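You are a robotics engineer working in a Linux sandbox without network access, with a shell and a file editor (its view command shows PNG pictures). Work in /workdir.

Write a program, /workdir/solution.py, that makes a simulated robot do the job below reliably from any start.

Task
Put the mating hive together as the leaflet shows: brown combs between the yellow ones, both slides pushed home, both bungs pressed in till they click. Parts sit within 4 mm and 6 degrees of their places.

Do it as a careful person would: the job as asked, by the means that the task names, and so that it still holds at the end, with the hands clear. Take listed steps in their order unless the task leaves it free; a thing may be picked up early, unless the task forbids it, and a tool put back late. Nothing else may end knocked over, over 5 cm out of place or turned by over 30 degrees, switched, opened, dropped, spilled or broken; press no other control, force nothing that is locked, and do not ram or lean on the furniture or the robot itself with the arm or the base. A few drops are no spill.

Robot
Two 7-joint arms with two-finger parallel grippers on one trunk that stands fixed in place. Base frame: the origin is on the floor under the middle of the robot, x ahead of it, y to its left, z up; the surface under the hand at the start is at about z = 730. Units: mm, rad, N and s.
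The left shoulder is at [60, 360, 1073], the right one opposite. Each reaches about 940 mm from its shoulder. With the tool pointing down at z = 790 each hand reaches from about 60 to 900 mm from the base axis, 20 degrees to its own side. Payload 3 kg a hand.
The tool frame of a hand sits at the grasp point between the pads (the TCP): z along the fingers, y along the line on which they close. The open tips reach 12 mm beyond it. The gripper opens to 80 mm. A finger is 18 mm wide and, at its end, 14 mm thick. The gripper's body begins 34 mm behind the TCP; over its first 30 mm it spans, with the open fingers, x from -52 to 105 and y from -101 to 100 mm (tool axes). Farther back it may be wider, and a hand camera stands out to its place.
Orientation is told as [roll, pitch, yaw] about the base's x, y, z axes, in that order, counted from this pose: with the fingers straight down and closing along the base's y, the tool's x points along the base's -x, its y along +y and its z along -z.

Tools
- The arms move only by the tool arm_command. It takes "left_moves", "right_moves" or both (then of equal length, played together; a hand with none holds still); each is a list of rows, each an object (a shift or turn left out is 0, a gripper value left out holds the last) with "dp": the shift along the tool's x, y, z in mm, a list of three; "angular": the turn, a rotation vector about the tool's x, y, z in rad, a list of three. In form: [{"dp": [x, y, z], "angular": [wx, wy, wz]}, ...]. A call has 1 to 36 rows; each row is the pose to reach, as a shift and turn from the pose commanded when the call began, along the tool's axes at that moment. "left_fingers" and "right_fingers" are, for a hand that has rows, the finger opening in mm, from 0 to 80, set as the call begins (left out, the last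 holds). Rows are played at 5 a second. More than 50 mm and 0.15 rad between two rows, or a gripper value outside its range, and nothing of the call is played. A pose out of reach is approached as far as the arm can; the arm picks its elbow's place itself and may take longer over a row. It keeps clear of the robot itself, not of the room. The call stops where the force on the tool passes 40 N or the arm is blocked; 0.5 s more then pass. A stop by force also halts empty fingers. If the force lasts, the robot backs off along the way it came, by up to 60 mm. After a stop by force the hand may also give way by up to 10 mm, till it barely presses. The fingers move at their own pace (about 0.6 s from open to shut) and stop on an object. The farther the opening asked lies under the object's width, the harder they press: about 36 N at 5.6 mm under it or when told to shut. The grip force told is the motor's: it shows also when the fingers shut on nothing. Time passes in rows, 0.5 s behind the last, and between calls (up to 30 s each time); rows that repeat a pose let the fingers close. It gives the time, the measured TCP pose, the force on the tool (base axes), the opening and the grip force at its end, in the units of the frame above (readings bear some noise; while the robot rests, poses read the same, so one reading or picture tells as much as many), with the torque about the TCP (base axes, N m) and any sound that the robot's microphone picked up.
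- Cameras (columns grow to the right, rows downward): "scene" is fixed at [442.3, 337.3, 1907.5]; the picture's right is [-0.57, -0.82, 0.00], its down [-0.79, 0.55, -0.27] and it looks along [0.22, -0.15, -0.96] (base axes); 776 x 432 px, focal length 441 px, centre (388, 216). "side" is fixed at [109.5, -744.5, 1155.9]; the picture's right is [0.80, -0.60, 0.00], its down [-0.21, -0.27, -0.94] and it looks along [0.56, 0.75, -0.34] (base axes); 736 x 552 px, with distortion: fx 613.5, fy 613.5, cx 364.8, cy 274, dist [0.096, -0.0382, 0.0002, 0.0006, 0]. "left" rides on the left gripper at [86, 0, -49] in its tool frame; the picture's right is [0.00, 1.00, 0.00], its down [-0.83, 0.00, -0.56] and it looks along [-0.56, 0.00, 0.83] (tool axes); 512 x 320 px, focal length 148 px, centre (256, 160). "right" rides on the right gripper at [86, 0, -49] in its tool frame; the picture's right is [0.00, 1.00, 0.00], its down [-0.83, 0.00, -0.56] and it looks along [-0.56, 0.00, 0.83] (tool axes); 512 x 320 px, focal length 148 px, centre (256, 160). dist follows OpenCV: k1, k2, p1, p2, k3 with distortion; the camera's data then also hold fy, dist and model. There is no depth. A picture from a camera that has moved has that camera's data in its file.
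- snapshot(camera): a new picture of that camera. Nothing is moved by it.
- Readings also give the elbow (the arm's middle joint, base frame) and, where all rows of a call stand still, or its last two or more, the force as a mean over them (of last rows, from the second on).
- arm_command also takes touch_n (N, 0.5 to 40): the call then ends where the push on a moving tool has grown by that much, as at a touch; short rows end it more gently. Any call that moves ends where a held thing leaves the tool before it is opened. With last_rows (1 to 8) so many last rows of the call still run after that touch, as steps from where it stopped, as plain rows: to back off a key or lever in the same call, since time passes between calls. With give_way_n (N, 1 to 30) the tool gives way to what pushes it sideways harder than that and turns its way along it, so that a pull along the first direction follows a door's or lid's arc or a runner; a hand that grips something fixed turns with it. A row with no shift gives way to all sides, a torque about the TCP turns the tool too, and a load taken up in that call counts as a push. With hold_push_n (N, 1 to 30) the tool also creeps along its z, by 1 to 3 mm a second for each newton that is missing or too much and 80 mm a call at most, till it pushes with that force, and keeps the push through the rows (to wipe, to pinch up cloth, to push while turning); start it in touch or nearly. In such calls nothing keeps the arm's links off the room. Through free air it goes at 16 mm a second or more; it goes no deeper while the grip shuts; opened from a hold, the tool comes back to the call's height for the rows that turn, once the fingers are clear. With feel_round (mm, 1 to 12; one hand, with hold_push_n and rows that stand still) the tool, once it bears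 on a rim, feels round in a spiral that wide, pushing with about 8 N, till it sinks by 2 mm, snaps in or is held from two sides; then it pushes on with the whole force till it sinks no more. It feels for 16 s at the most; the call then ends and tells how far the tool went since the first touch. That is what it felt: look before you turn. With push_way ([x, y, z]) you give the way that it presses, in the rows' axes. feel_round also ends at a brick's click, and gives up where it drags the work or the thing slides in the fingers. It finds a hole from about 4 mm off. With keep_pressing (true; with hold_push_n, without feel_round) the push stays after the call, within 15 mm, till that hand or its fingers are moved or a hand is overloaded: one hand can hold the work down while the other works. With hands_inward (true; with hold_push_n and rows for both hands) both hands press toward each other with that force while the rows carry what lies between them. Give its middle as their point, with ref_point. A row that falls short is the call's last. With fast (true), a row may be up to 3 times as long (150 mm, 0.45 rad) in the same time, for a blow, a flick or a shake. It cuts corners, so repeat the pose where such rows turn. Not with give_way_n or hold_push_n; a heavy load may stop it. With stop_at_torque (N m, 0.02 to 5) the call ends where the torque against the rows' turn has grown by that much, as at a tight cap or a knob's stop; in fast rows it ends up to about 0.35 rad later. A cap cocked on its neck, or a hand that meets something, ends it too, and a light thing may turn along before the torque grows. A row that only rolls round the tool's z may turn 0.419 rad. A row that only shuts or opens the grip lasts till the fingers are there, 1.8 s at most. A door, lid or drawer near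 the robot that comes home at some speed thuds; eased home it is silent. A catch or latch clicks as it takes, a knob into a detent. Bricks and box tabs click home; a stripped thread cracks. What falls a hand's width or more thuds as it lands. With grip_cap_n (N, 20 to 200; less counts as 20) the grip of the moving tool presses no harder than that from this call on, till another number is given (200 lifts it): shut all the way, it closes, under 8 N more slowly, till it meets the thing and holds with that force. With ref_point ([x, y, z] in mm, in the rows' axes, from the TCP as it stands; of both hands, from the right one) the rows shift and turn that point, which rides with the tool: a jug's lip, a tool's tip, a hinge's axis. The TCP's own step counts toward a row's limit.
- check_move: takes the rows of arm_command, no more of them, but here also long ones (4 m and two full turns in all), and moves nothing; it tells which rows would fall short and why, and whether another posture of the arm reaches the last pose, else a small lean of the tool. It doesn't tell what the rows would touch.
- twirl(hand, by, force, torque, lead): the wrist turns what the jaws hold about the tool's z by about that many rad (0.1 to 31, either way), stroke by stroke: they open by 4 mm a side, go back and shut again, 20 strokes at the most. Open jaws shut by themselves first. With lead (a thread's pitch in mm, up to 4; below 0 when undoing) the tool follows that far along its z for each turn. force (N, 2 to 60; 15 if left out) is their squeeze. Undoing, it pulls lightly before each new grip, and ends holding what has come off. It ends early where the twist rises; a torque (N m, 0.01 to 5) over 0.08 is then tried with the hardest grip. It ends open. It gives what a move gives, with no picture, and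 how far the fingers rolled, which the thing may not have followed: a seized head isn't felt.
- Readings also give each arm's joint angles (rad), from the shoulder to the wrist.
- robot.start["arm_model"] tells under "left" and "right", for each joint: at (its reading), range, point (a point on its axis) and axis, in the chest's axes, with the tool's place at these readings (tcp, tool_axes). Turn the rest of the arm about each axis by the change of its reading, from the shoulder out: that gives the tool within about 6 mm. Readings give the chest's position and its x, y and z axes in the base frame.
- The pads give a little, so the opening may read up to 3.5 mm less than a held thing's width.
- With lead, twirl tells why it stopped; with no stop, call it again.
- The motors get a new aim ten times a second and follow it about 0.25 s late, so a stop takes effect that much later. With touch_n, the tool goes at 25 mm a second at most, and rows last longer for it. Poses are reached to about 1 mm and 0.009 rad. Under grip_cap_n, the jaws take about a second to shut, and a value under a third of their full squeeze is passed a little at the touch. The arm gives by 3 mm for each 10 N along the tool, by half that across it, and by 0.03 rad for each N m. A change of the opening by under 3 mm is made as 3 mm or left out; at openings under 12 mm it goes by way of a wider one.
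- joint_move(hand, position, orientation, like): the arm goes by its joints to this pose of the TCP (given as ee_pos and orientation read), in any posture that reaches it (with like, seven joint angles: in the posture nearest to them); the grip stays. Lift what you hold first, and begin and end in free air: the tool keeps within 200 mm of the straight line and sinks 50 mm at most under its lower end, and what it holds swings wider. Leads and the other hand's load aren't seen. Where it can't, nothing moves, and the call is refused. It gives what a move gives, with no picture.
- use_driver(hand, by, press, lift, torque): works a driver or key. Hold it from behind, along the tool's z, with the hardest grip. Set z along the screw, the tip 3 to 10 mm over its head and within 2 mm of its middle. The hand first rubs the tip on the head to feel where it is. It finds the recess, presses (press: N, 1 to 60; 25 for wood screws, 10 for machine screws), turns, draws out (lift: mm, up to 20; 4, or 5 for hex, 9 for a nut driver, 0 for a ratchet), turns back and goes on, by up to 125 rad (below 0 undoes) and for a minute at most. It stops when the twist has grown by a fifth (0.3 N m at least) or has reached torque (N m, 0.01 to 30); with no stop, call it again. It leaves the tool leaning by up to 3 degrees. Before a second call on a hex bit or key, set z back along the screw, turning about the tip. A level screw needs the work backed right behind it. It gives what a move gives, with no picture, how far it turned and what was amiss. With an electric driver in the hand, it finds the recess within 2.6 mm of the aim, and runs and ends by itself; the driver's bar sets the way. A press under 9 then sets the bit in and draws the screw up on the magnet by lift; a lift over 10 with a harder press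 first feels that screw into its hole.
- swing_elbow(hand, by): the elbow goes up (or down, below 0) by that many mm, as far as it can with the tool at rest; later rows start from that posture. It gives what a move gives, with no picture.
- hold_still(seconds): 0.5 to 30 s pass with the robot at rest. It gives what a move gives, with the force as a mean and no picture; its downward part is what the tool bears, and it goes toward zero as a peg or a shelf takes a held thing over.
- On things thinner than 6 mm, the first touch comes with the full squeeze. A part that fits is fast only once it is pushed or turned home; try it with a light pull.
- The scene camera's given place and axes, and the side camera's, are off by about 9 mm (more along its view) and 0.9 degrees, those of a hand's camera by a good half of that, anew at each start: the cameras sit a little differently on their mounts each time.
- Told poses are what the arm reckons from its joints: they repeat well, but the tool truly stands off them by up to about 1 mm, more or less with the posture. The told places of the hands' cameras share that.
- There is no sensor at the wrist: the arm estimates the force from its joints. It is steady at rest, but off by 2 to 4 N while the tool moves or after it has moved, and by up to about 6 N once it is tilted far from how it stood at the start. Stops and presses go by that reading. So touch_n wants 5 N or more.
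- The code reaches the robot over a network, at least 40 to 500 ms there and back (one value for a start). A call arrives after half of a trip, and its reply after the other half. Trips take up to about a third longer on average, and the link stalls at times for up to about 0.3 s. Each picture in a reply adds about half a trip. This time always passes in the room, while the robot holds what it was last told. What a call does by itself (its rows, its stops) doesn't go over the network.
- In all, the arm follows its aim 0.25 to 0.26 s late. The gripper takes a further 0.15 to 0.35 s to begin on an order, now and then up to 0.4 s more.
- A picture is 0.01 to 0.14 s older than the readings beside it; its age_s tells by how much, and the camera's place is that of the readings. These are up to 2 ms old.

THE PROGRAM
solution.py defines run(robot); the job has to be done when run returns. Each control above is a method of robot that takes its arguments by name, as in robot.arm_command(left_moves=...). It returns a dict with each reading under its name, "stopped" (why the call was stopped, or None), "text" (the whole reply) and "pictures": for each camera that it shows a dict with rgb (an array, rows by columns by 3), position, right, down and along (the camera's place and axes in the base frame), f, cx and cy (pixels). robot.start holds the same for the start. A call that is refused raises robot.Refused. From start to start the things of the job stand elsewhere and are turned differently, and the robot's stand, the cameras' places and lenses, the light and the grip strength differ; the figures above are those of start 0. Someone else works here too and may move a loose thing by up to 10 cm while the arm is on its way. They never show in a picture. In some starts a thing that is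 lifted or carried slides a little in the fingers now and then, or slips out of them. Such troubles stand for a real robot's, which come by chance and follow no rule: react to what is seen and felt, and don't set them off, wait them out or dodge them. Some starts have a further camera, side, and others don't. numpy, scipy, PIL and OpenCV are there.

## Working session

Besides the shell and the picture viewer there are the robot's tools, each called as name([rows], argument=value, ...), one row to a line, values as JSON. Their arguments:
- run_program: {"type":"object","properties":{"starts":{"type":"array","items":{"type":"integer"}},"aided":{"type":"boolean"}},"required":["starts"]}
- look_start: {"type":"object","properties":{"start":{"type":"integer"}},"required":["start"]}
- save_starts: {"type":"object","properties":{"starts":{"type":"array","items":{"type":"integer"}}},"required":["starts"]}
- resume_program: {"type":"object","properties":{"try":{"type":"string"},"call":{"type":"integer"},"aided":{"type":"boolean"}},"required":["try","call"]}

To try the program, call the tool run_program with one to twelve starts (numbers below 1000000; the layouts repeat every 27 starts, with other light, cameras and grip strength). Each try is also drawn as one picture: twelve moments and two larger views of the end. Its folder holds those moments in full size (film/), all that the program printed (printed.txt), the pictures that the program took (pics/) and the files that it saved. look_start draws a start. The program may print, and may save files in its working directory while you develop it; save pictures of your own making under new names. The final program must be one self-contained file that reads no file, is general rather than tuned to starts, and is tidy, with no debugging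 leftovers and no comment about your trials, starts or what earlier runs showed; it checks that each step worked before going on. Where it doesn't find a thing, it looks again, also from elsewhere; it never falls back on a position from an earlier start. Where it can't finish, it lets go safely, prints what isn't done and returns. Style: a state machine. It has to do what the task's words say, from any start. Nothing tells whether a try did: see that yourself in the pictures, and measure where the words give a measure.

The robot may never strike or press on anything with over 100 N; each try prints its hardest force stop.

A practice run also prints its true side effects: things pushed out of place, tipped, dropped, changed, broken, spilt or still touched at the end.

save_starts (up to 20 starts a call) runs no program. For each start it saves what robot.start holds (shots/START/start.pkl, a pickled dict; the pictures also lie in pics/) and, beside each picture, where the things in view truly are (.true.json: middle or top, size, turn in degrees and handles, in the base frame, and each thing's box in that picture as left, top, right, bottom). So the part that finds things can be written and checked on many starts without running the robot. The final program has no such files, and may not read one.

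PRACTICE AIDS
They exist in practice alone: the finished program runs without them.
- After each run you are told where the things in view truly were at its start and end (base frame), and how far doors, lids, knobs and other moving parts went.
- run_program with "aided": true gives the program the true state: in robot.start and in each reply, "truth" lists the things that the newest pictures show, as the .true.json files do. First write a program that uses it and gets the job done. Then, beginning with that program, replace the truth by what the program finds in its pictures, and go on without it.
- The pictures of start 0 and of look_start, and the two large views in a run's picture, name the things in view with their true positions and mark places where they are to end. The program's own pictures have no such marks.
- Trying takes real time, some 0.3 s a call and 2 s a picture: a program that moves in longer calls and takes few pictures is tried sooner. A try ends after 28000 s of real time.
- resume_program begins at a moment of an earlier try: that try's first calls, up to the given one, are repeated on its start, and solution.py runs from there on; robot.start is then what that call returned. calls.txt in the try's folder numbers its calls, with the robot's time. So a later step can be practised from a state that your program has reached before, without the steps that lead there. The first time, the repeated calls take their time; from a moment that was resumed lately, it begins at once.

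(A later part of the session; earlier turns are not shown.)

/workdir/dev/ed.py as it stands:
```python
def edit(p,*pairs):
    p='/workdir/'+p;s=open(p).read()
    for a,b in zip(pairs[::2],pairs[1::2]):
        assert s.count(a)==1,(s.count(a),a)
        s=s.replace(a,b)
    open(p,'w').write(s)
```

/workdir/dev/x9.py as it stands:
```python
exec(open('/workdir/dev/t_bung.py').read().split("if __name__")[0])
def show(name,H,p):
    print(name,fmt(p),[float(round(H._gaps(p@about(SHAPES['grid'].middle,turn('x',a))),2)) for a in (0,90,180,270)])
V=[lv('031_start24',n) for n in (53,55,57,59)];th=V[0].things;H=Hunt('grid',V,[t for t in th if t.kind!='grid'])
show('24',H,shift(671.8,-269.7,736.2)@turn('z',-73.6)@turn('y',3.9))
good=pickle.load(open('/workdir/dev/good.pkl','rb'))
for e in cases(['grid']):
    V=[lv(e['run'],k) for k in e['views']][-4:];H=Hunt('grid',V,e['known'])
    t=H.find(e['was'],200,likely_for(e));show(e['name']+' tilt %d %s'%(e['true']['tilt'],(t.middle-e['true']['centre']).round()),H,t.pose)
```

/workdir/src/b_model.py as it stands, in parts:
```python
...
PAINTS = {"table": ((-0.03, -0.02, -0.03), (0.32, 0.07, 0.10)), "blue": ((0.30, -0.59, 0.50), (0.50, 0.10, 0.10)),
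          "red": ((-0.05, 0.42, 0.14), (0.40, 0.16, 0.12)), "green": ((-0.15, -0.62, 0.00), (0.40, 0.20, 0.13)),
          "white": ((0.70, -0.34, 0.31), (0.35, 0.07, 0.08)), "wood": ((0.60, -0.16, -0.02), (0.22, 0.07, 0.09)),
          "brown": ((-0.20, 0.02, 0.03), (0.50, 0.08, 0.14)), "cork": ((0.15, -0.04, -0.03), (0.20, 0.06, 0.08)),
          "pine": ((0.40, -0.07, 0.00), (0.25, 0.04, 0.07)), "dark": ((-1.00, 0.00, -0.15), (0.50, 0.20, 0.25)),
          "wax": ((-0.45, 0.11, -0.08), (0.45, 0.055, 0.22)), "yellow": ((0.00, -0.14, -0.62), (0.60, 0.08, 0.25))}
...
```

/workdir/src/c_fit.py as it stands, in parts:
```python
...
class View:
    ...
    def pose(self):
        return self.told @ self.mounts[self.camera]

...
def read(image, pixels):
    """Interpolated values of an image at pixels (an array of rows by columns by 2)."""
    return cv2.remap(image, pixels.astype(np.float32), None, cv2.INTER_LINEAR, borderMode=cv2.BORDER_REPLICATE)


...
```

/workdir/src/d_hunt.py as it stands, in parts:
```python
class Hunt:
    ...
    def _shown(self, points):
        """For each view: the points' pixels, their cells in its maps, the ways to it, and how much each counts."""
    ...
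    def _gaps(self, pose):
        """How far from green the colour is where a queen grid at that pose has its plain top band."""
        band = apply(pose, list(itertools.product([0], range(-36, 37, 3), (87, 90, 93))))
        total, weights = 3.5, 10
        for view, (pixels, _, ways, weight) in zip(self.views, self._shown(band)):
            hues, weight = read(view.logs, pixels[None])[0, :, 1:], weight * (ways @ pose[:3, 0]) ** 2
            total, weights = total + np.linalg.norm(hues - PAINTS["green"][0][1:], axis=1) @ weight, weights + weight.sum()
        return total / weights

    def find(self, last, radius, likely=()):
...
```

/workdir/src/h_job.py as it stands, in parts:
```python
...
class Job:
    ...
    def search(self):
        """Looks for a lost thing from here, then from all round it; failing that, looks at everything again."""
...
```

```bash
cd /workdir && python - <<'E'
exec(open('/workdir/dev/ed.py').read())
edit('src/d_hunt.py','''        """How far from green the colour is where a queen grid at that pose has its plain top band."""
''','''        """How much else than plain green shows where a queen grid at that pose has its top band."""
''','''        total, weights = 3.5, 10
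        for view, (pixels, _, ways, weight) in zip(self.views, self._shown(band)):
            hues, weight = read(view.logs, pixels[None])[0, :, 1:], weight * (ways @ pose[:3, 0]) ** 2
            total, weights = total + np.linalg.norm(hues - PAINTS["green"][0][1:], axis=1) @ weight, weights + weight.sum()
        return total / weights
''','''        total, weights = 4.5, 10
        for view, lines, (pixels, cells, ways, weight) in zip(self.views, self.lines, self._shown(band)):
            hues, weight = read(view.logs, pixels[None])[0, :, 1:] - PAINTS["green"][0][1:], weight * (ways @ pose[:3, 0]) ** 2
            total, weights = total + (np.linalg.norm(hues, axis=1) + 0.3 * abs(lines[cells])) @ weight, weights + weight.sum()
        return total / weights - 0.015 * pose[2, 2]
''')
E
OMP_NUM_THREADS=1 python dev/x9.py
```

```text
24 (671.8 -269.7 736.2 y-73.6 l3.9) [0.36, 0.44, 0.65, 0.42]
16.1 tilt 41 [ 20.  21. -55.] (784.5 -112.8 808.7 y161.2 l85.2) [0.4, 0.49, 0.53, 0.42]
19.1 tilt 122 [418.  54.  65.] (899.8 -56.0 750.5 y9.4 l14.8) [0.44, 0.45, 0.46, 0.45]
20.1 tilt 46 [ 0.  0. -2.] (751.5 -83.8 830.1 y92.5 l45.6) [0.31, 0.45, 0.5, 0.45]
24.1 tilt 90 [ 3. -3. -6.] (875.6 -26.6 744.8 y92.0 l89.3) [0.32, 0.43, 0.36, 0.42]
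4.1 tilt 90 [-1.  3.  2.] (734.1 -209.0 734.1 y1.8 l0.3) [0.38, 0.39, 0.46, 0.4]
8.1 tilt 46 [-1. -0. -1.] (758.0 -93.8 831.0 y99.1 l45.5) [0.28, 0.35, 0.39, 0.4]
31.24.51 tilt 4 [ 0. -0.  0.] (671.8 -269.8 736.3 y-73.6 l3.9) [0.36, 0.44, 0.65, 0.43]
```

```bash
cd /workdir && cat > dev/slips.py <<'E'
import glob,re,sys,numpy as np
n=0
for d in sorted(glob.glob('/workdir/runs/%s*/log.txt'%(sys.argv[1] if len(sys.argv)>1 else ''))):
    L=open(d).read().splitlines();pick=None;c=0;out=[]
    for i,l in enumerate(L):
        if l.startswith('CARRY'):
            c+=1;name=l.split('[')[1].split(']')[0];t0=int(re.search(r' (\d+)s',l)[1])
            m=[re.search(r'\[([-\d.]+), ([-\d.]+), ([-\d.]+)\] F',x) for x in L[max(i-3,0):i]];m=[x for x in m if x]
            pick=np.array([float(x) for x in m[-1].groups()]) if m else None
        if 'held thing left' in l and l.startswith('     #'):
            m=re.search(r'#(\d+) (\d+)s \w (\d+)r.*?\[([-\d.]+), ([-\d.]+), ([-\d.]+)\] F.*row (\d+)',l)
            if m and pick is not None:
                p=np.array([float(x) for x in m.groups()[3:6]]);out.append('%s #%s +%ds row %s/%s up %.0f side %.0f'%(name,m[1],int(m[2])-t0,m[7],m[3],p[2]-pick[2],np.hypot(*(p-pick)[:2])))
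    if c>5 or out: print(d.split('/')[-2],c,out)
E
python dev/slips.py
```

```text
018_start0 2 ['brown comb 2 #219 +4s row 4/36 up 78 side 0']
019_start0 9 []
019_start16 21 []
019_start25 21 []
019_start4 28 []
019_start6 26 []
019_start8 14 ['floor slide #48 +2s row 8/8 up 23 side 0', 'floor slide #64 +4s row 4/14 up 76 side 1']
024_start0 7 []
024_start13 6 []
024_start6 7 []
024_start9 7 []
025_start0 8 []
026_start1 2 ['entrance slide #79 +6s row 12/24 up 139 side 134']
026_start11 9 []
026_start12 14 []
026_start17 22 ['crown board #428 +4s row 8/26 up 145 side 39', 'bung 1 #468 +4s row 6/29 up 128 side 0']
026_start2 12 ['floor slide #63 +5s row 11/36 up 22 side 64', 'yellow frame by the grid #306 +5s row 6/36 up 128 side 1']
026_start3 13 []
027_start12 11 ['yellow frame by the entrance #330 +9s row 34/36 up 120 side 203']
027_start14 15 []
027_start5 14 []
028_start55 14 []
028_start56 14 []
028_start61 6 ['entrance slide #117 +6s row 13/25 up 138 side 152', 'feeder #221 +5s row 5/22 up 98 side 0']
028_start64 7 []
028_start65 20 []
028_start71 15 []
028_start72 15 ['bung 2 #386 +5s row 11/23 up 147 side 110']
028_start75 21 ['entrance slide #117 +5s row 15/34 up 190 side 114']
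029_start20 6 []
030_start16 12 []
030_start19 13 []
030_start4 11 []
030_start8 16 ['brown comb 2 #310 +1s row 7/8 up 21 side 0', 'brown comb 3 #476 +2s row 6/8 up 17 side 0', 'bung 1 #925 +5s row 11/33 up 168 side 74']
031_start22 6 []
031_start24 13 ['queen grid #47 +4s row 4/17 up 88 side 0']
```

```bash
cd /workdir && ./mk2 "dict(calls=1400, sb=12, clock=3200)"
```

```text
(no output)
```

run_program(starts=[74,76,77,78,79,80,81,83,85,87,89,91], aided=true)

```text
start 74: the program ran to its end; ended at 1097 s after 577 calls; force stops 0; side effects: none; picture: runs/032_start74/film.png
truly, at the start (base frame, mm): hive body middle [835.0, 6.0, 792.0], turned -74.0 degrees; floor slide middle [616.0, 13.0, 740.0], turned -91.0 degrees; entrance slide middle [727.0, -204.0, 772.0], turned -103.0 degrees; queen grid middle [712.0, -267.0, 788.0], turned -103.0 degrees; syrup feeder middle [645.0, -458.0, 779.0], turned 144.0 degrees; foundation frame middle [603.0, 270.0, 794.0], turned -97.0 degrees; comb frame middle [618.0, 389.0, 794.0], turned -97.0 degrees; comb frame middle [608.0, 309.0, 794.0], turned -97.0 degrees; comb frame middle [598.0, 230.0, 794.0], turned -97.0 degrees; foundation frame middle [613.0, 349.0, 794.0], turned -97.0 degrees; crown board middle [793.0, 378.0, 743.0], turned -90.0 degrees; hive roof middle [947.0, -361.0, 775.0], turned 73.0 degrees; cork bung middle [569.0, -357.0, 741.0], turned 161.0 degrees; cork bung middle [757.0, -394.0, 741.0], turned 28.0 degrees; frame rack middle [608.0, 309.0, 783.0], turned -97.0 degrees; slotted block middle [718.0, -241.0, 743.0], turned -103.0 degrees
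truly, at the end (base frame, mm): hive body middle [731.0, 6.0, 792.0], turned -90.0 degrees; floor slide middle [709.0, -12.0, 748.0], turned -90.0 degrees; entrance slide middle [730.0, 138.0, 785.0], turned -90.0 degrees; queen grid middle [731.0, -73.0, 800.0], turned -90.0 degrees; syrup feeder middle [731.0, -110.0, 797.0], turned 90.0 degrees; foundation frame middle [730.0, -49.0, 805.0], turned 90.0 degrees; comb frame middle [730.0, 55.0, 805.0], turned -90.0 degrees; comb frame middle [730.0, -14.0, 805.0], turned -90.0 degrees; comb frame middle [730.0, 21.0, 805.0], turned -90.0 degrees; foundation frame middle [730.0, 90.0, 805.0], turned -90.0 degrees; crown board middle [731.0, -12.0, 868.0], turned -90.0 degrees; hive roof middle [730.0, -11.0, 886.0], turned 90.0 degrees; cork bung middle [731.0, -92.0, 866.0], turned 161.0 degrees; cork bung middle [731.0, 68.0, 866.0], turned 58.0 degrees; frame rack middle [608.0, 312.0, 783.0], turned -97.0 degrees; slotted block middle [718.0, -241.0, 743.0], turned -104.0 degrees

start 76: the program ran to its end; ended at 807 s after 432 calls; force stops 0; side effects: none; picture: runs/032_start76/film.png
truly, at the start (base frame, mm): hive body middle [828.0, 25.0, 792.0], turned -86.0 degrees; floor slide middle [627.0, 56.0, 740.0], turned -81.0 degrees; entrance slide middle [672.0, -151.0, 735.0], turned -89.0 degrees; queen grid middle [655.0, -266.0, 788.0], turned -102.0 degrees; syrup feeder middle [613.0, -502.0, 779.0], turned 115.0 degrees; foundation frame middle [600.0, 283.0, 794.0], turned -94.0 degrees; comb frame middle [608.0, 403.0, 794.0], turned -94.0 degrees; comb frame middle [603.0, 323.0, 794.0], turned -94.0 degrees; comb frame middle [597.0, 243.0, 794.0], turned -94.0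 degrees; foundation frame middle [606.0, 363.0, 794.0], turned -94.0 degrees; crown board middle [817.0, 373.0, 743.0], turned -66.0 degrees; hive roof middle [899.0, -330.0, 775.0], turned -116.0 degrees; cork bung middle [565.0, -365.0, 741.0], turned -137.0 degrees; cork bung middle [632.0, -362.0, 741.0], turned -23.0 degrees; frame rack middle [603.0, 323.0, 783.0], turned -94.0 degrees; slotted block middle [660.0, -240.0, 743.0], turned -102.0 degrees
truly, at the end (base frame, mm): hive body middle [729.0, 6.0, 792.0], turned -90.0 degrees; floor slide middle [707.0, -12.0, 748.0], turned -90.0 degrees; entrance slide middle [730.0, 138.0, 785.0], turned -90.0 degrees; queen grid middle [727.0, -72.0, 800.0], turned -90.0 degrees; syrup feeder middle [728.0, -109.0, 797.0], turned 91.0 degrees; foundation frame middle [729.0, -49.0, 805.0], turned 90.0 degrees; comb frame middle [728.0, -15.0, 805.0], turned -90.0 degrees; comb frame middle [728.0, 56.0, 805.0], turned -90.0 degrees; comb frame middle [729.0, 20.0, 805.0], turned -90.0 degrees; foundation frame middle [729.0, 91.0, 805.0], turned -90.0 degrees; crown board middle [728.0, -11.0, 868.0], turned -90.0 degrees; hive roof middle [728.0, -13.0, 886.0], turned -90.0 degrees; cork bung middle [727.0, -91.0, 867.0], turned -138.0 degrees; cork bung middle [728.0, 69.0, 866.0], turned 37.0 degrees; frame rack middle [603.0, 323.0, 783.0], turned -94.0 degrees; slotted block middle [660.0, -240.0, 743.0], turned -101.0 degrees

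start 77: the program ran to its end; ended at 853 s after 454 calls; force stops 0; side effects: none; picture: runs/032_start77/film.png
truly, at the start (base frame, mm): hive body middle [826.0, 109.0, 792.0], turned -89.0 degrees; floor slide middle [616.0, 59.0, 740.0], turned -90.0 degrees; entrance slide middle [599.0, -81.0, 743.0], turned 24.0 degrees; queen grid middle [723.0, -183.0, 788.0], turned -124.0 degrees; syrup feeder middle [638.0, -292.0, 779.0], turned -93.0 degrees; foundation frame middle [644.0, 336.0, 794.0], turned -73.0 degrees; comb frame middle [610.0, 451.0, 794.0], turned -73.0 degrees; comb frame middle [633.0, 375.0, 794.0], turned -73.0 degrees; comb frame middle [655.0, 298.0, 794.0], turned -73.0 degrees; foundation frame middle [621.0, 413.0, 794.0], turned -73.0 degrees; crown board middle [830.0, 432.0, 743.0], turned 87.0 degrees; hive roof middle [956.0, -289.0, 775.0], turned 81.0 degrees; cork bung middle [610.0, -361.0, 741.0], turned 177.0 degrees; cork bung middle [772.0, -370.0, 741.0], turned 5.0 degrees; frame rack middle [633.0, 375.0, 783.0], turned -73.0 degrees; slotted block middle [738.0, -161.0, 743.0], turned -124.0 degrees
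truly, at the end (base frame, mm): hive body middle [731.0, 86.0, 792.0], turned -90.0 degrees; floor slide middle [709.0, 70.0, 748.0], turned -90.0 degrees; entrance slide middle [732.0, 219.0, 785.0], turned -90.0 degrees; queen grid middle [732.0, 8.0, 800.0], turned -90.0 degrees; syrup feeder middle [731.0, -28.0, 797.0], turned -90.0 degrees; foundation frame middle [730.0, 31.0, 805.0], turned -90.0 degrees; comb frame middle [730.0, 66.0, 805.0], turned -90.0 degrees; comb frame middle [732.0, 101.0, 805.0], turned -90.0 degrees; comb frame middle [730.0, 137.0, 805.0], turned -90.0 degrees; foundation frame middle [730.0, 171.0, 805.0], turned -90.0 degrees; crown board middle [732.0, 68.0, 868.0], turned 90.0 degrees; hive roof middle [731.0, 69.0, 886.0], turned 90.0 degrees; cork bung middle [731.0, -12.0, 866.0], turned 178.0 degrees; cork bung middle [732.0, 148.0, 866.0], turned 65.0 degrees; frame rack middle [633.0, 374.0, 783.0], turned -73.0 degrees

start 78: the program ran to its end; ended at 848 s after 409 calls; force stops 0; side effects: none; picture: runs/032_start78/film.png
truly, at the start (base frame, mm): hive body middle [850.0, 46.0, 792.0], turned -93.0 degrees; floor slide middle [649.0, -21.0, 740.0], turned -103.0 degrees; entrance slide middle [672.0, -205.0, 772.0], turned -73.0 degrees; queen grid middle [690.0, -266.0, 788.0], turned -73.0 degrees; syrup feeder middle [728.0, -492.0, 779.0], turned 55.0 degrees; foundation frame middle [597.0, 234.0, 794.0], turned -90.0 degrees; comb frame middle [598.0, 354.0, 794.0], turned -90.0 degrees; comb frame middle [597.0, 274.0, 794.0], turned -90.0 degrees; comb frame middle [597.0, 194.0, 794.0], turned -90.0 degrees; foundation frame middle [598.0, 314.0, 794.0], turned -90.0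 degrees; crown board middle [827.0, 362.0, 743.0], turned -89.0 degrees; hive roof middle [928.0, -286.0, 775.0], turned -178.0 degrees; cork bung middle [615.0, -420.0, 741.0], turned -20.0 degrees; cork bung middle [712.0, -341.0, 741.0], turned -31.0 degrees; frame rack middle [597.0, 274.0, 783.0], turned -90.0 degrees; slotted block middle [682.0, -241.0, 743.0], turned -73.0 degrees
truly, at the end (base frame, mm): hive body middle [731.0, -3.0, 792.0], turned -90.0 degrees; floor slide middle [710.0, -21.0, 748.0], turned -90.0 degrees; entrance slide middle [732.0, 129.0, 785.0], turned -90.0 degrees; queen grid middle [731.0, -82.0, 800.0], turned -90.0 degrees; syrup feeder middle [731.0, -118.0, 797.0], turned 90.0 degrees; foundation frame middle [732.0, -58.0, 805.0], turned -90.0 degrees; comb frame middle [731.0, -24.0, 805.0], turned -90.0 degrees; comb frame middle [731.0, 46.0, 805.0], turned -90.0 degrees; comb frame middle [732.0, 12.0, 805.0], turned -90.0 degrees; foundation frame middle [733.0, 82.0, 805.0], turned -90.0 degrees; crown board middle [755.0, 79.0, 868.0], turned -88.0 degrees; hive roof middle [928.0, -286.0, 775.0], turned -178.0 degrees; cork bung middle [615.0, -420.0, 741.0], turned -20.0 degrees; cork bung middle [712.0, -341.0, 741.0], turned -31.0 degrees; frame rack middle [597.0, 273.0, 783.0], turned -90.0 degrees; slotted block middle [683.0, -241.0, 743.0], turned -73.0 degrees

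start 79: the program ran to its end; ended at 942 s after 510 calls; force stops 0; side effects: none; picture: runs/032_start79/film.png
truly, at the start (base frame, mm): hive body middle [845.0, 23.0, 792.0], turned -82.0 degrees; floor slide middle [607.0, 35.0, 740.0], turned -89.0 degrees; entrance slide middle [648.0, -186.0, 772.0], turned -82.0 degrees; queen grid middle [657.0, -249.0, 788.0], turned -82.0 degrees; syrup feeder middle [603.0, -329.0, 779.0], turned -78.0 degrees; foundation frame middle [615.0, 300.0, 794.0], turned -108.0 degrees; comb frame middle [653.0, 414.0, 794.0], turned -108.0 degrees; comb frame middle [628.0, 338.0, 794.0], turned -108.0 degrees; comb frame middle [603.0, 262.0, 794.0], turned -108.0 degrees; foundation frame middle [640.0, 376.0, 794.0], turned -108.0 degrees; crown board middle [844.0, 435.0, 743.0], turned -97.0 degrees; hive roof middle [936.0, -387.0, 775.0], turned -157.0 degrees; cork bung middle [621.0, -461.0, 741.0], turned 3.0 degrees; cork bung middle [701.0, -429.0, 741.0], turned -66.0 degrees; frame rack middle [628.0, 338.0, 783.0], turned -108.0 degrees; slotted block middle [653.0, -223.0, 743.0], turned -82.0 degrees
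truly, at the end (base frame, mm): hive body middle [730.0, 8.0, 792.0], turned -91.0 degrees; floor slide middle [709.0, -10.0, 748.0], turned -91.0 degrees; entrance slide middle [734.0, 140.0, 785.0], turned -91.0 degrees; queen grid middle [729.0, -71.0, 800.0], turned -91.0 degrees; syrup feeder middle [728.0, -107.0, 797.0], turned -92.0 degrees; foundation frame middle [728.0, -47.0, 805.0], turned 89.0 degrees; comb frame middle [729.0, -13.0, 805.0], turned -91.0 degrees; comb frame middle [731.0, 57.0, 805.0], turned -91.0 degrees; comb frame middle [730.0, 22.0, 805.0], turned -91.0 degrees; foundation frame middle [732.0, 93.0, 805.0], turned -91.0 degrees; crown board middle [732.0, -10.0, 868.0], turned -91.0 degrees; hive roof middle [936.0, -387.0, 775.0], turned -157.0 degrees; cork bung middle [612.0, -399.0, 747.0], turned 87.0 degrees; cork bung middle [734.0, 70.0, 866.0], turned -37.0 degrees; frame rack middle [628.0, 338.0, 783.0], turned -108.0 degrees; slotted block middle [653.0, -220.0, 743.0], turned -80.0 degrees

start 80: the program ran to its end; ended at 836 s after 430 calls; force stops 0; side effects: none; picture: runs/032_start80/film.png
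truly, at the start (base frame, mm): hive body middle [879.0, -15.0, 792.0], turned -101.0 degrees; floor slide middle [678.0, -37.0, 740.0], turned -93.0 degrees; entrance slide middle [678.0, -194.0, 772.0], turned -86.0 degrees; queen grid middle [682.0, -258.0, 788.0], turned -86.0 degrees; syrup feeder middle [652.0, -362.0, 779.0], turned -78.0 degrees; foundation frame middle [648.0, 157.0, 794.0], turned -92.0 degrees; comb frame middle [652.0, 277.0, 794.0], turned -92.0 degrees; comb frame middle [649.0, 197.0, 794.0], turned -92.0 degrees; comb frame middle [647.0, 117.0, 794.0], turned -92.0 degrees; foundation frame middle [651.0, 237.0, 794.0], turned -92.0 degrees; crown board middle [847.0, 332.0, 743.0], turned -104.0 degrees; hive roof middle [965.0, -400.0, 775.0], turned 157.0 degrees; cork bung middle [749.0, -380.0, 741.0], turned -23.0 degrees; cork bung middle [727.0, -464.0, 741.0], turned -137.0 degrees; frame rack middle [649.0, 197.0, 783.0], turned -92.0 degrees; slotted block middle [680.0, -231.0, 743.0], turned -86.0 degrees
truly, at the end (base frame, mm): hive body middle [795.0, -16.0, 792.0], turned -100.0 degrees; floor slide middle [770.0, -31.0, 748.0], turned -100.0 degrees; entrance slide middle [818.0, 114.0, 785.0], turned -100.0 degrees; queen grid middle [782.0, -92.0, 800.0], turned -100.0 degrees; syrup feeder middle [776.0, -130.0, 797.0], turned -100.0 degrees; foundation frame middle [784.0, -70.0, 805.0], turned -99.0 degrees; comb frame middle [803.0, 33.0, 805.0], turned -100.0 degrees; comb frame middle [797.0, -1.0, 805.0], turned -100.0 degrees; comb frame middle [791.0, -36.0, 805.0], turned -100.0 degrees; foundation frame middle [809.0, 67.0, 805.0], turned -100.0 degrees; crown board middle [791.0, -33.0, 868.0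], turned -100.0 degrees; hive roof middle [792.0, -34.0, 886.0], turned -100.0 degrees; cork bung middle [804.0, 46.0, 866.0], turned -3.0 degrees; cork bung middle [777.0, -112.0, 866.0], turned -117.0 degrees; frame rack middle [649.0, 197.0, 783.0], turned -91.0 degrees; slotted block middle [681.0, -232.0, 743.0], turned -86.0 degrees

start 81: the program ran to its end; ended at 711 s after 398 calls; force stops 0; side effects: none; picture: runs/032_start81/film.png
truly, at the start (base frame, mm): hive body middle [847.0, 42.0, 792.0], turned -81.0 degrees; floor slide middle [630.0, 35.0, 740.0], turned -88.0 degrees; entrance slide middle [623.0, -138.0, 772.0], turned -76.0 degrees; queen grid middle [639.0, -200.0, 788.0], turned -76.0 degrees; syrup feeder middle [630.0, -287.0, 779.0], turned -91.0 degrees; foundation frame middle [607.0, 262.0, 794.0], turned -87.0 degrees; comb frame middle [601.0, 382.0, 794.0], turned -87.0 degrees; comb frame middle [605.0, 302.0, 794.0], turned -87.0 degrees; comb frame middle [609.0, 222.0, 794.0], turned -87.0 degrees; foundation frame middle [603.0, 342.0, 794.0], turned -87.0 degrees; crown board middle [795.0, 406.0, 743.0], turned -99.0 degrees; hive roof middle [893.0, -335.0, 775.0], turned -13.0 degrees; cork bung middle [594.0, -383.0, 741.0], turned -19.0 degrees; cork bung middle [652.0, -360.0, 741.0], turned -16.0 degrees; frame rack middle [605.0, 302.0, 783.0], turned -87.0 degrees; slotted block middle [632.0, -174.0, 743.0], turned -76.0 degrees
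truly, at the end (base frame, mm): hive body middle [758.0, 27.0, 792.0], turned -80.0 degrees; floor slide middle [740.0, 6.0, 748.0], turned -80.0 degrees; entrance slide middle [735.0, 157.0, 785.0], turned -80.0 degrees; queen grid middle [773.0, -51.0, 800.0], turned -80.0 degrees; syrup feeder middle [779.0, -87.0, 797.0], turned -80.0 degrees; foundation frame middle [768.0, -28.0, 805.0], turned -80.0 degrees; comb frame middle [763.0, 7.0, 805.0], turned 100.0 degrees; comb frame middle [748.0, 75.0, 805.0], turned -80.0 degrees; comb frame middle [756.0, 42.0, 805.0], turned -80.0 degrees; foundation frame middle [742.0, 110.0, 805.0], turned -80.0 degrees; crown board middle [762.0, 8.0, 868.0], turned -80.0 degrees; hive roof middle [762.0, 9.0, 886.0], turned 100.0 degrees; cork bung middle [776.0, -71.0, 866.0], turned -39.0 degrees; cork bung middle [748.0, 86.0, 866.0], turned -36.0 degrees; frame rack middle [605.0, 302.0, 783.0], turned -87.0 degrees; slotted block middle [632.0, -174.0, 743.0], turned -75.0 degrees

start 83: the program ran to its end; ended at 1183 s after 554 calls; force stops 1, the hardest at 41 N; side effects: none; picture: runs/032_start83/film.png
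truly, at the start (base frame, mm): hive body middle [830.0, 67.0, 792.0], turned 83.0 degrees; floor slide middle [625.0, 61.0, 740.0], turned 90.0 degrees; entrance slide middle [644.0, -182.0, 772.0], turned -93.0 degrees; queen grid middle [641.0, -246.0, 788.0], turned -93.0 degrees; syrup feeder middle [617.0, -323.0, 779.0], turned -75.0 degrees; foundation frame middle [632.0, 296.0, 794.0], turned -92.0 degrees; comb frame middle [637.0, 416.0, 794.0], turned -92.0 degrees; comb frame middle [633.0, 336.0, 794.0], turned -92.0 degrees; comb frame middle [630.0, 256.0, 794.0], turned -92.0 degrees; foundation frame middle [635.0, 376.0, 794.0], turned -92.0 degrees; crown board middle [816.0, 449.0, 743.0], turned 84.0 degrees; hive roof middle [922.0, -360.0, 775.0], turned -155.0 degrees; cork bung middle [606.0, -467.0, 741.0], turned 104.0 degrees; cork bung middle [692.0, -422.0, 741.0], turned 18.0 degrees; slotted block middle [642.0, -219.0, 743.0], turned -93.0 degrees; frame rack middle [633.0, 336.0, 783.0], turned -92.0 degrees
truly, at the end (base frame, mm): hive body middle [731.0, 6.0, 792.0], turned -90.0 degrees; floor slide middle [709.0, -12.0, 748.0], turned -90.0 degrees; entrance slide middle [731.0, 138.0, 785.0], turned -90.0 degrees; queen grid middle [731.0, -72.0, 800.0], turned -90.0 degrees; syrup feeder middle [731.0, -110.0, 797.0], turned -89.0 degrees; foundation frame middle [731.0, 92.0, 805.0], turned -90.0 degrees; comb frame middle [730.0, -14.0, 805.0], turned -90.0 degrees; comb frame middle [730.0, 56.0, 805.0], turned -90.0 degrees; comb frame middle [730.0, 21.0, 805.0], turned -90.0 degrees; foundation frame middle [730.0, -49.0, 805.0], turned 91.0 degrees; crown board middle [732.0, -12.0, 868.0], turned 90.0 degrees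; hive roof middle [731.0, -13.0, 886.0], turned -90.0 degrees; cork bung middle [732.0, 68.0, 866.0], turned 48.0 degrees; frame rack middle [633.0, 336.0, 783.0], turned -92.0 degrees; slotted block middle [642.0, -220.0, 743.0], turned -92.0 degrees

start 85: the program ran to its end; ended at 801 s after 441 calls; force stops 0; side effects: none; picture: runs/032_start85/film.png
truly, at the start (base frame, mm): hive body middle [828.0, 88.0, 792.0], turned -98.0 degrees; floor slide middle [634.0, 66.0, 740.0], turned -87.0 degrees; entrance slide middle [631.0, -127.0, 772.0], turned -98.0 degrees; queen grid middle [622.0, -190.0, 788.0], turned -98.0 degrees; syrup feeder middle [671.0, -263.0, 779.0], turned -83.0 degrees; foundation frame middle [646.0, 346.0, 794.0], turned -92.0 degrees; comb frame middle [649.0, 466.0, 794.0], turned -92.0 degrees; comb frame middle [647.0, 386.0, 794.0], turned -92.0 degrees; comb frame middle [645.0, 306.0, 794.0], turned -92.0 degrees; foundation frame middle [648.0, 426.0, 794.0], turned -92.0 degrees; crown board middle [840.0, 470.0, 743.0], turned -94.0 degrees; hive roof middle [852.0, -343.0, 775.0], turned -93.0 degrees; cork bung middle [574.0, -318.0, 741.0], turned 35.0 degrees; cork bung middle [682.0, -337.0, 741.0], turned -8.0 degrees; slotted block middle [626.0, -164.0, 743.0], turned -98.0 degrees; frame rack middle [647.0, 386.0, 783.0], turned -92.0 degrees
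truly, at the end (base frame, mm): hive body middle [732.0, 48.0, 792.0], turned -95.0 degrees; floor slide middle [707.0, 31.0, 748.0], turned -94.0 degrees; entrance slide middle [743.0, 179.0, 785.0], turned -95.0 degrees; queen grid middle [725.0, -31.0, 800.0], turned -95.0 degrees; syrup feeder middle [722.0, -67.0, 797.0], turned -95.0 degrees; foundation frame middle [739.0, 133.0, 805.0], turned -94.0 degrees; comb frame middle [729.0, 28.0, 805.0], turned -95.0 degrees; comb frame middle [735.0, 97.0, 805.0], turned -95.0 degrees; comb frame middle [732.0, 62.0, 805.0], turned -95.0 degrees; foundation frame middle [727.0, -7.0, 805.0], turned -95.0 degrees; crown board middle [731.0, 29.0, 868.0], turned -95.0 degrees; hive roof middle [731.0, 28.0, 886.0], turned -95.0 degrees; cork bung middle [738.0, 108.0, 866.0], turned -26.0 degrees; cork bung middle [725.0, -51.0, 867.0], turned 13.0 degrees; frame rack middle [647.0, 387.0, 783.0], turned -91.0 degrees; slotted block middle [626.0, -163.0, 743.0], turned -98.0 degrees

start 87: the program ran to its end; ended at 909 s after 427 calls; force stops 0; side effects: none; picture: runs/032_start87/film.png
truly, at the start (base frame, mm): hive body middle [823.0, 14.0, 792.0], turned -95.0 degrees; floor slide middle [639.0, 45.0, 740.0], turned -86.0 degrees; entrance slide middle [620.0, -163.0, 772.0], turned -73.0 degrees; queen grid middle [639.0, -224.0, 788.0], turned -73.0 degrees; syrup feeder middle [646.0, -310.0, 779.0], turned -81.0 degrees; foundation frame middle [610.0, 287.0, 794.0], turned -84.0 degrees; comb frame middle [598.0, 406.0, 794.0], turned -84.0 degrees; comb frame middle [606.0, 327.0, 794.0], turned -84.0 degrees; comb frame middle [614.0, 247.0, 794.0], turned -84.0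 degrees; foundation frame middle [602.0, 366.0, 794.0], turned -84.0 degrees; crown board middle [788.0, 348.0, 743.0], turned -91.0 degrees; hive roof middle [863.0, -359.0, 775.0], turned -113.0 degrees; cork bung middle [658.0, -485.0, 741.0], turned -32.0 degrees; cork bung middle [582.0, -381.0, 741.0], turned 66.0 degrees; slotted block middle [631.0, -199.0, 743.0], turned -73.0 degrees; frame rack middle [606.0, 327.0, 783.0], turned -84.0 degrees
truly, at the end (base frame, mm): hive body middle [731.0, 38.0, 792.0], turned -90.0 degrees; floor slide middle [709.0, 20.0, 748.0], turned -90.0 degrees; entrance slide middle [732.0, 171.0, 785.0], turned -90.0 degrees; queen grid middle [730.0, -41.0, 800.0], turned -90.0 degrees; syrup feeder middle [731.0, -77.0, 797.0], turned -90.0 degrees; foundation frame middle [730.0, 123.0, 805.0], turned -91.0 degrees; comb frame middle [730.0, 17.0, 805.0], turned -90.0 degrees; comb frame middle [730.0, 88.0, 805.0], turned -90.0 degrees; comb frame middle [731.0, 53.0, 805.0], turned -90.0 degrees; foundation frame middle [729.0, -17.0, 805.0], turned -90.0 degrees; crown board middle [730.0, 19.0, 868.0], turned -91.0 degrees; hive roof middle [731.0, 20.0, 886.0], turned -90.0 degrees; cork bung middle [732.0, 99.0, 866.0], turned -175.0 degrees; frame rack middle [606.0, 329.0, 783.0], turned -84.0 degrees; slotted block middle [631.0, -198.0, 743.0], turned -73.0 degrees

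start 89: the program ran to its end; ended at 936 s after 530 calls; force stops 0; side effects: none; picture: runs/032_start89/film.png
truly, at the start (base frame, mm): hive body middle [847.0, -12.0, 792.0], turned -98.0 degrees; floor slide middle [623.0, -95.0, 740.0], turned -88.0 degrees; entrance slide middle [650.0, -249.0, 772.0], turned -92.0 degrees; queen grid middle [648.0, -313.0, 788.0], turned -92.0 degrees; syrup feeder middle [629.0, -399.0, 779.0], turned -91.0 degrees; foundation frame middle [609.0, 195.0, 794.0], turned -98.0 degrees; comb frame middle [626.0, 313.0, 794.0], turned -98.0 degrees; comb frame middle [614.0, 234.0, 794.0], turned -98.0 degrees; comb frame middle [603.0, 155.0, 794.0], turned -98.0 degrees; foundation frame middle [620.0, 274.0, 794.0], turned -98.0 degrees; crown board middle [835.0, 414.0, 743.0], turned 64.0 degrees; hive roof middle [863.0, -381.0, 775.0], turned -75.0 degrees; cork bung middle [620.0, -491.0, 741.0], turned -14.0 degrees; cork bung middle [694.0, -504.0, 741.0], turned -11.0 degrees; frame rack middle [614.0, 234.0, 783.0], turned -98.0 degrees; slotted block middle [649.0, -286.0, 743.0], turned -92.0 degrees
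truly, at the end (base frame, mm): hive body middle [741.0, -14.0, 792.0], turned -94.0 degrees; floor slide middle [718.0, -31.0, 748.0], turned -94.0 degrees; entrance slide middle [750.0, 118.0, 785.0], turned -94.0 degrees; queen grid middle [735.0, -92.0, 800.0], turned -94.0 degrees; syrup feeder middle [731.0, -128.0, 797.0], turned -95.0 degrees; foundation frame middle [736.0, -68.0, 805.0], turned -95.0 degrees; comb frame middle [739.0, -34.0, 805.0], turned 86.0 degrees; comb frame middle [743.0, 1.0, 805.0], turned -94.0 degrees; comb frame middle [744.0, 35.0, 805.0], turned -94.0 degrees; foundation frame middle [748.0, 71.0, 805.0], turned -94.0 degrees; crown board middle [739.0, -33.0, 868.0], turned 85.0 degrees; hive roof middle [739.0, -33.0, 886.0], turned -95.0 degrees; frame rack middle [614.0, 234.0, 783.0], turned -98.0 degrees; slotted block middle [649.0, -285.0, 743.0], turned -91.0 degrees

start 91: the program ran to its end; ended at 996 s after 464 calls; force stops 0; side effects: none; picture: runs/032_start91/film.png
truly, at the start (base frame, mm): hive body middle [902.0, 12.0, 792.0], turned 168.0 degrees; floor slide middle [625.0, 98.0, 740.0], turned -85.0 degrees; entrance slide middle [637.0, -65.0, 772.0], turned -103.0 degrees; queen grid middle [623.0, -128.0, 788.0], turned -103.0 degrees; syrup feeder middle [580.0, -228.0, 779.0], turned -89.0 degrees; foundation frame middle [631.0, 314.0, 794.0], turned -94.0 degrees; comb frame middle [639.0, 434.0, 794.0], turned -94.0 degrees; comb frame middle [634.0, 354.0, 794.0], turned -94.0 degrees; comb frame middle [628.0, 275.0, 794.0], turned -94.0 degrees; foundation frame middle [636.0, 394.0, 794.0], turned -94.0 degrees; crown board middle [834.0, 383.0, 743.0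], turned 92.0 degrees; hive roof middle [901.0, -316.0, 775.0], turned -24.0 degrees; cork bung middle [592.0, -314.0, 741.0], turned 9.0 degrees; cork bung middle [655.0, -310.0, 741.0], turned 36.0 degrees; slotted block middle [629.0, -102.0, 743.0], turned -103.0 degrees; frame rack middle [634.0, 354.0, 783.0], turned -94.0 degrees
truly, at the end (base frame, mm): hive body middle [790.0, 14.0, 792.0], turned -85.0 degrees; floor slide middle [769.0, -6.0, 748.0], turned -85.0 degrees; entrance slide middle [779.0, 146.0, 785.0], turned -85.0 degrees; queen grid middle [797.0, -63.0, 800.0], turned -85.0 degrees; syrup feeder middle [801.0, -100.0, 797.0], turned -85.0 degrees; foundation frame middle [783.0, 99.0, 805.0], turned -85.0 degrees; comb frame middle [792.0, -6.0, 805.0], turned 95.0 degrees; comb frame middle [787.0, 64.0, 805.0], turned 95.0 degrees; comb frame middle [790.0, 29.0, 805.0], turned 95.0 degrees; foundation frame middle [794.0, -40.0, 805.0], turned 95.0 degrees; crown board middle [792.0, -4.0, 868.0], turned 95.0 degrees; hive roof middle [792.0, -3.0, 886.0], turned 95.0 degrees; frame rack middle [634.0, 354.0, 783.0], turned -94.0 degrees
```

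```bash
cd /workdir; sed -i "s/'   found','   NOTE'/'   found','   fallen','   NOTE'/" dev/sm; dev/sm 032; python dev/slips.py 032
```

```text
== 032_start74 FINISH#576 1091s
   GRIP#27 floor slide: the floor isn't where it was
   fallen v[35, 37, 39, 41] floor (567.6 83.8 730.0 y-89.1 l0.0) m0.80 w0.78 p1.87 err[ 1.   1.6 -0.3] yaw-89/-89
   found floor (567.6 83.8 730.0 y-89.1 l0.0) m0.80 w0.78 err[ 1.   1.6 -0.3] yaw-89/-89 tilt0
   CARRY#117 entrance slide: the held thing left the tool
   fallen v[128, 130, 132, 134] gate (692.4 -13.6 731.9 y-7.7 l69.0) m0.77 w0.70 p1.86 err[0.3 0.6 0. ] yaw-7/-8 
   found gate (692.4 -13.6 731.9 y-7.7 l69.0) m0.77 w0.70 err[0.3 0.6 0. ] yaw-7/-8 tilt68
   GRIP#221 feeder: the feeder isn't where it was
   found feeder (644.3 -459.1 730.0 y144.2 l0.0) m0.68 w0.59 err[-0.7 -1.1  0.2] yaw144/144 tilt0
   CARRY#234 feeder: the held thing left the tool
   fallen v[243, 247, 249, 251] feeder (649.8 -450.8 730.0 y136.7 l0.0) m0.70 w0.67 p1.33 err[-0.2  0.2  0.2] yaw
   found feeder (649.8 -450.8 730.0 y136.7 l0.0) m0.70 w0.67 err[-0.2  0.2  0.2] yaw136/137 tilt0
   CARRY#404 crown board: the held thing left the tool
   fallen v[414, 416, 418, 420] crown (793.2 381.6 730.2 y-89.4 l0.0) m0.84 w0.81 p1.18 err[0.2 1.6 0.2] yaw-89/-
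   found crown (793.2 381.6 730.2 y-89.4 l0.0) m0.84 w0.81 err[0.2 1.6 0.2] yaw-89/-89 tilt0
== 032_start76 FINISH#431 801s
== 032_start77 FINISH#453 847s
== 032_start78 FINISH#403 826s
   APPROACH#106 queen grid: the grid isn't where it was
   found grid (690.9 -263.8 736.1 y-72.3 l0.3) m0.61 w0.54 err[ 0.8 -1.   0.1] yaw-72/-73 tilt3
   CARRY#248 yellow frame by the grid: the held thing left the tool
   fallen v[255, 257, 259, 261] foundation (732.1 -49.0 764.3 y89.4 l1.2) m0.73 w0.63 p0.92 err[ 0.7 -0.2 -1.7] y
   found foundation (732.1 -49.0 764.3 y89.4 l1.2) m0.73 w0.63 err[ 0.7 -0.2 -1.7] yaw89/-91 tilt0
   CARRY#297 yellow frame by the entrance: the held thing left the tool
   fallen v[304, 306, 308, 310] foundation (917.2 249.2 741.3 y147.9 l85.0) m0.71 w0.61 p1.28 err[-1.6  0.2  0.2]
   found foundation (917.2 249.2 741.3 y147.9 l85.0) m0.71 w0.61 err[-1.6  0.2  0.2] yaw147/137 tilt86
   CARRY#367 crown board: out of reach+++++++++++
   Not done: crown board
   Not done: bung 1
   Not done: bung 2
   Not done: roof
== 032_start79 FINISH#510 912s
   CHECK#129 queen grid: it isn't home
   CHECK#337 crown board: it isn't home+
   CARRY#457 bung 2: the held thing left the tool
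   fallen v[467, 470, 473, 475] bung (622.4 -400.4 745.9 y-14.9 l93.3) m0.63 w0.54 p0.46 err[-0.6  0.7 -1.8] yaw-
   fallen v[478, 480, 482, 484] bung (622.4 -400.6 746.1 y-26.0 l92.3) m0.63 w0.57 p0.81 err[-0.5  0.9 -1.4] yaw-
   found bung (622.4 -400.6 746.1 y-26.0 l92.3) m0.63 w0.57 err[-0.5  0.9 -1.4] yaw-25/87 tilt93
   PLAN#484 bung 2: no way to do it++
   Not done: bung 2
   Not done: roof
== 032_start80 FINISH#429 830s
== 032_start81 FINISH#397 706s
== 032_start83 FINISH#553 1177s
   CARRY#189 feeder: the held thing left the tool
   fallen v[197, 199, 201, 203] feeder (614.0 -321.1 730.0 y106.2 l0.0) m0.74 w0.70 p1.47 err[-0.9 -0.1  0.2] yaw
   found feeder (614.0 -321.1 730.0 y106.2 l0.0) m0.74 w0.70 err[-0.9 -0.1  0.2] yaw106/-74 tilt0
   CARRY#356 crown board: the held thing left the tool
   fallen v[366, 368, 370, 372] crown (817.3 448.8 730.1 y-95.7 l0.0) m0.84 w0.79 p1.13 err[0.3 0.8 0.1] yaw-95/8
   found crown (817.3 448.8 730.1 y-95.7 l0.0) m0.84 w0.79 err[0.3 0.8 0.1] yaw-95/84 tilt0
   CARRY#435 bung 2: the held thing left the tool
   fallen v[445, 448, 450, 452] bung (612.9 -476.9 747.5 y129.5 l95.6) m0.59 w0.52 p0.49 err[-0.3  0.2 -0.6] yaw1
   fallen v[455, 457, 459, 461] bung (613.4 -476.3 747.6 y116.7 l93.8) m0.62 w0.56 p0.97 err[-0.3  0.2 -0.1] yaw1
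   found bung (613.4 -476.3 747.6 y116.7 l93.8) m0.62 w0.56 err[-0.3  0.2 -0.1] yaw116/30 tilt93
== 032_start85 FINISH#440 796s
   CARRY#189 brown comb 1: the held thing left the tool
   fallen v[196, 198, 200, 202] comb (646.4 386.2 747.5 y-91.7 l0.8) m0.71 w0.59 p0.80 err[-0.7 -0.2 -0.5] yaw-91
   found comb (646.4 386.2 747.5 y-91.7 l0.8) m0.71 w0.59 err[-0.7 -0.2 -0.5] yaw-91/-92 tilt0
   GRIP#366 bung 2: the bung isn't where it was
   found bung (538.4 -386.8 730.0 y0.0 l0.0) m0.67 w0.53 err[-0.6  0.2  0.2] yaw0/39 tilt0
== 032_start87 FINISH#425 901s
   APPROACH#262 entrance slide: the gate isn't where it was
   fallen v[271, 273, 275, 277] gate (730.5 157.5 746.6 y-90.0 l2.1) m0.78 w0.69 p0.73 err[-0.7 -0.4 -1.8] yaw-89
   found gate (730.5 157.5 746.6 y-90.0 l2.1) m0.78 w0.69 err[-0.7 -0.4 -1.8] yaw-89/-90 tilt2
== 032_start89 FINISH#529 931s
   CARRY#230 brown comb 3: the held thing left the tool
   fallen v[237, 239, 241, 243] comb (627.7 313.3 747.7 y-98.5 l0.3) m0.73 w0.68 p0.85 err[ 0.5 -0.6 -0.3] yaw-98
   found comb (627.7 313.3 747.7 y-98.5 l0.3) m0.73 w0.68 err[ 0.5 -0.6 -0.3] yaw-98/-99 tilt0
   PLAN#346 yellow frame by the grid: it may be a little off its place, but can't be reached to mend that
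   CHECK#460 crown board: the crown isn't where it was
   fallen v[468, 470, 472, 474] crown (734.7 -31.3 855.2 y-95.3 l0.3) m0.74 w0.72 p0.55 err[0.6 0.7 0.2] yaw-95/8
   found crown (734.7 -31.3 855.2 y-95.3 l0.3) m0.74 w0.72 err[0.6 0.7 0.2] yaw-95/85 tilt0
== 032_start91 FINISH#463 989s
   CHECK#334 crown board: it isn't home
032_start74 20 ['entrance slide #119 +7s row 21/31 up 149 side 154', 'feeder #236 +4s row 8/23 up 137 side 29', 'crown board #406 +4s row 5/24 up 104 side 1']
032_start76 15 []
032_start77 15 []
032_start78 13 ['yellow frame by the grid #250 +7s row 20/20 up 120 side 321', 'yellow frame by the entrance #299 +5s row 14/18 up 117 side 208']
032_start79 15 ['bung 2 #459 +5s row 10/24 up 146 side 90']
032_start80 13 []
032_start81 13 []
032_start83 18 ['feeder #191 +4s row 5/18 up 107 side 1', 'crown board #358 +4s row 4/27 up 85 side 1', 'bung 2 #437 +4s row 4/24 up 80 side 0']
032_start85 14 ['brown comb 1 #190 +2s row 8/8 up 22 side 0']
032_start87 14 []
032_start89 17 ['brown comb 3 #231 +3s row 8/8 up 22 side 0']
032_start91 14 []
```

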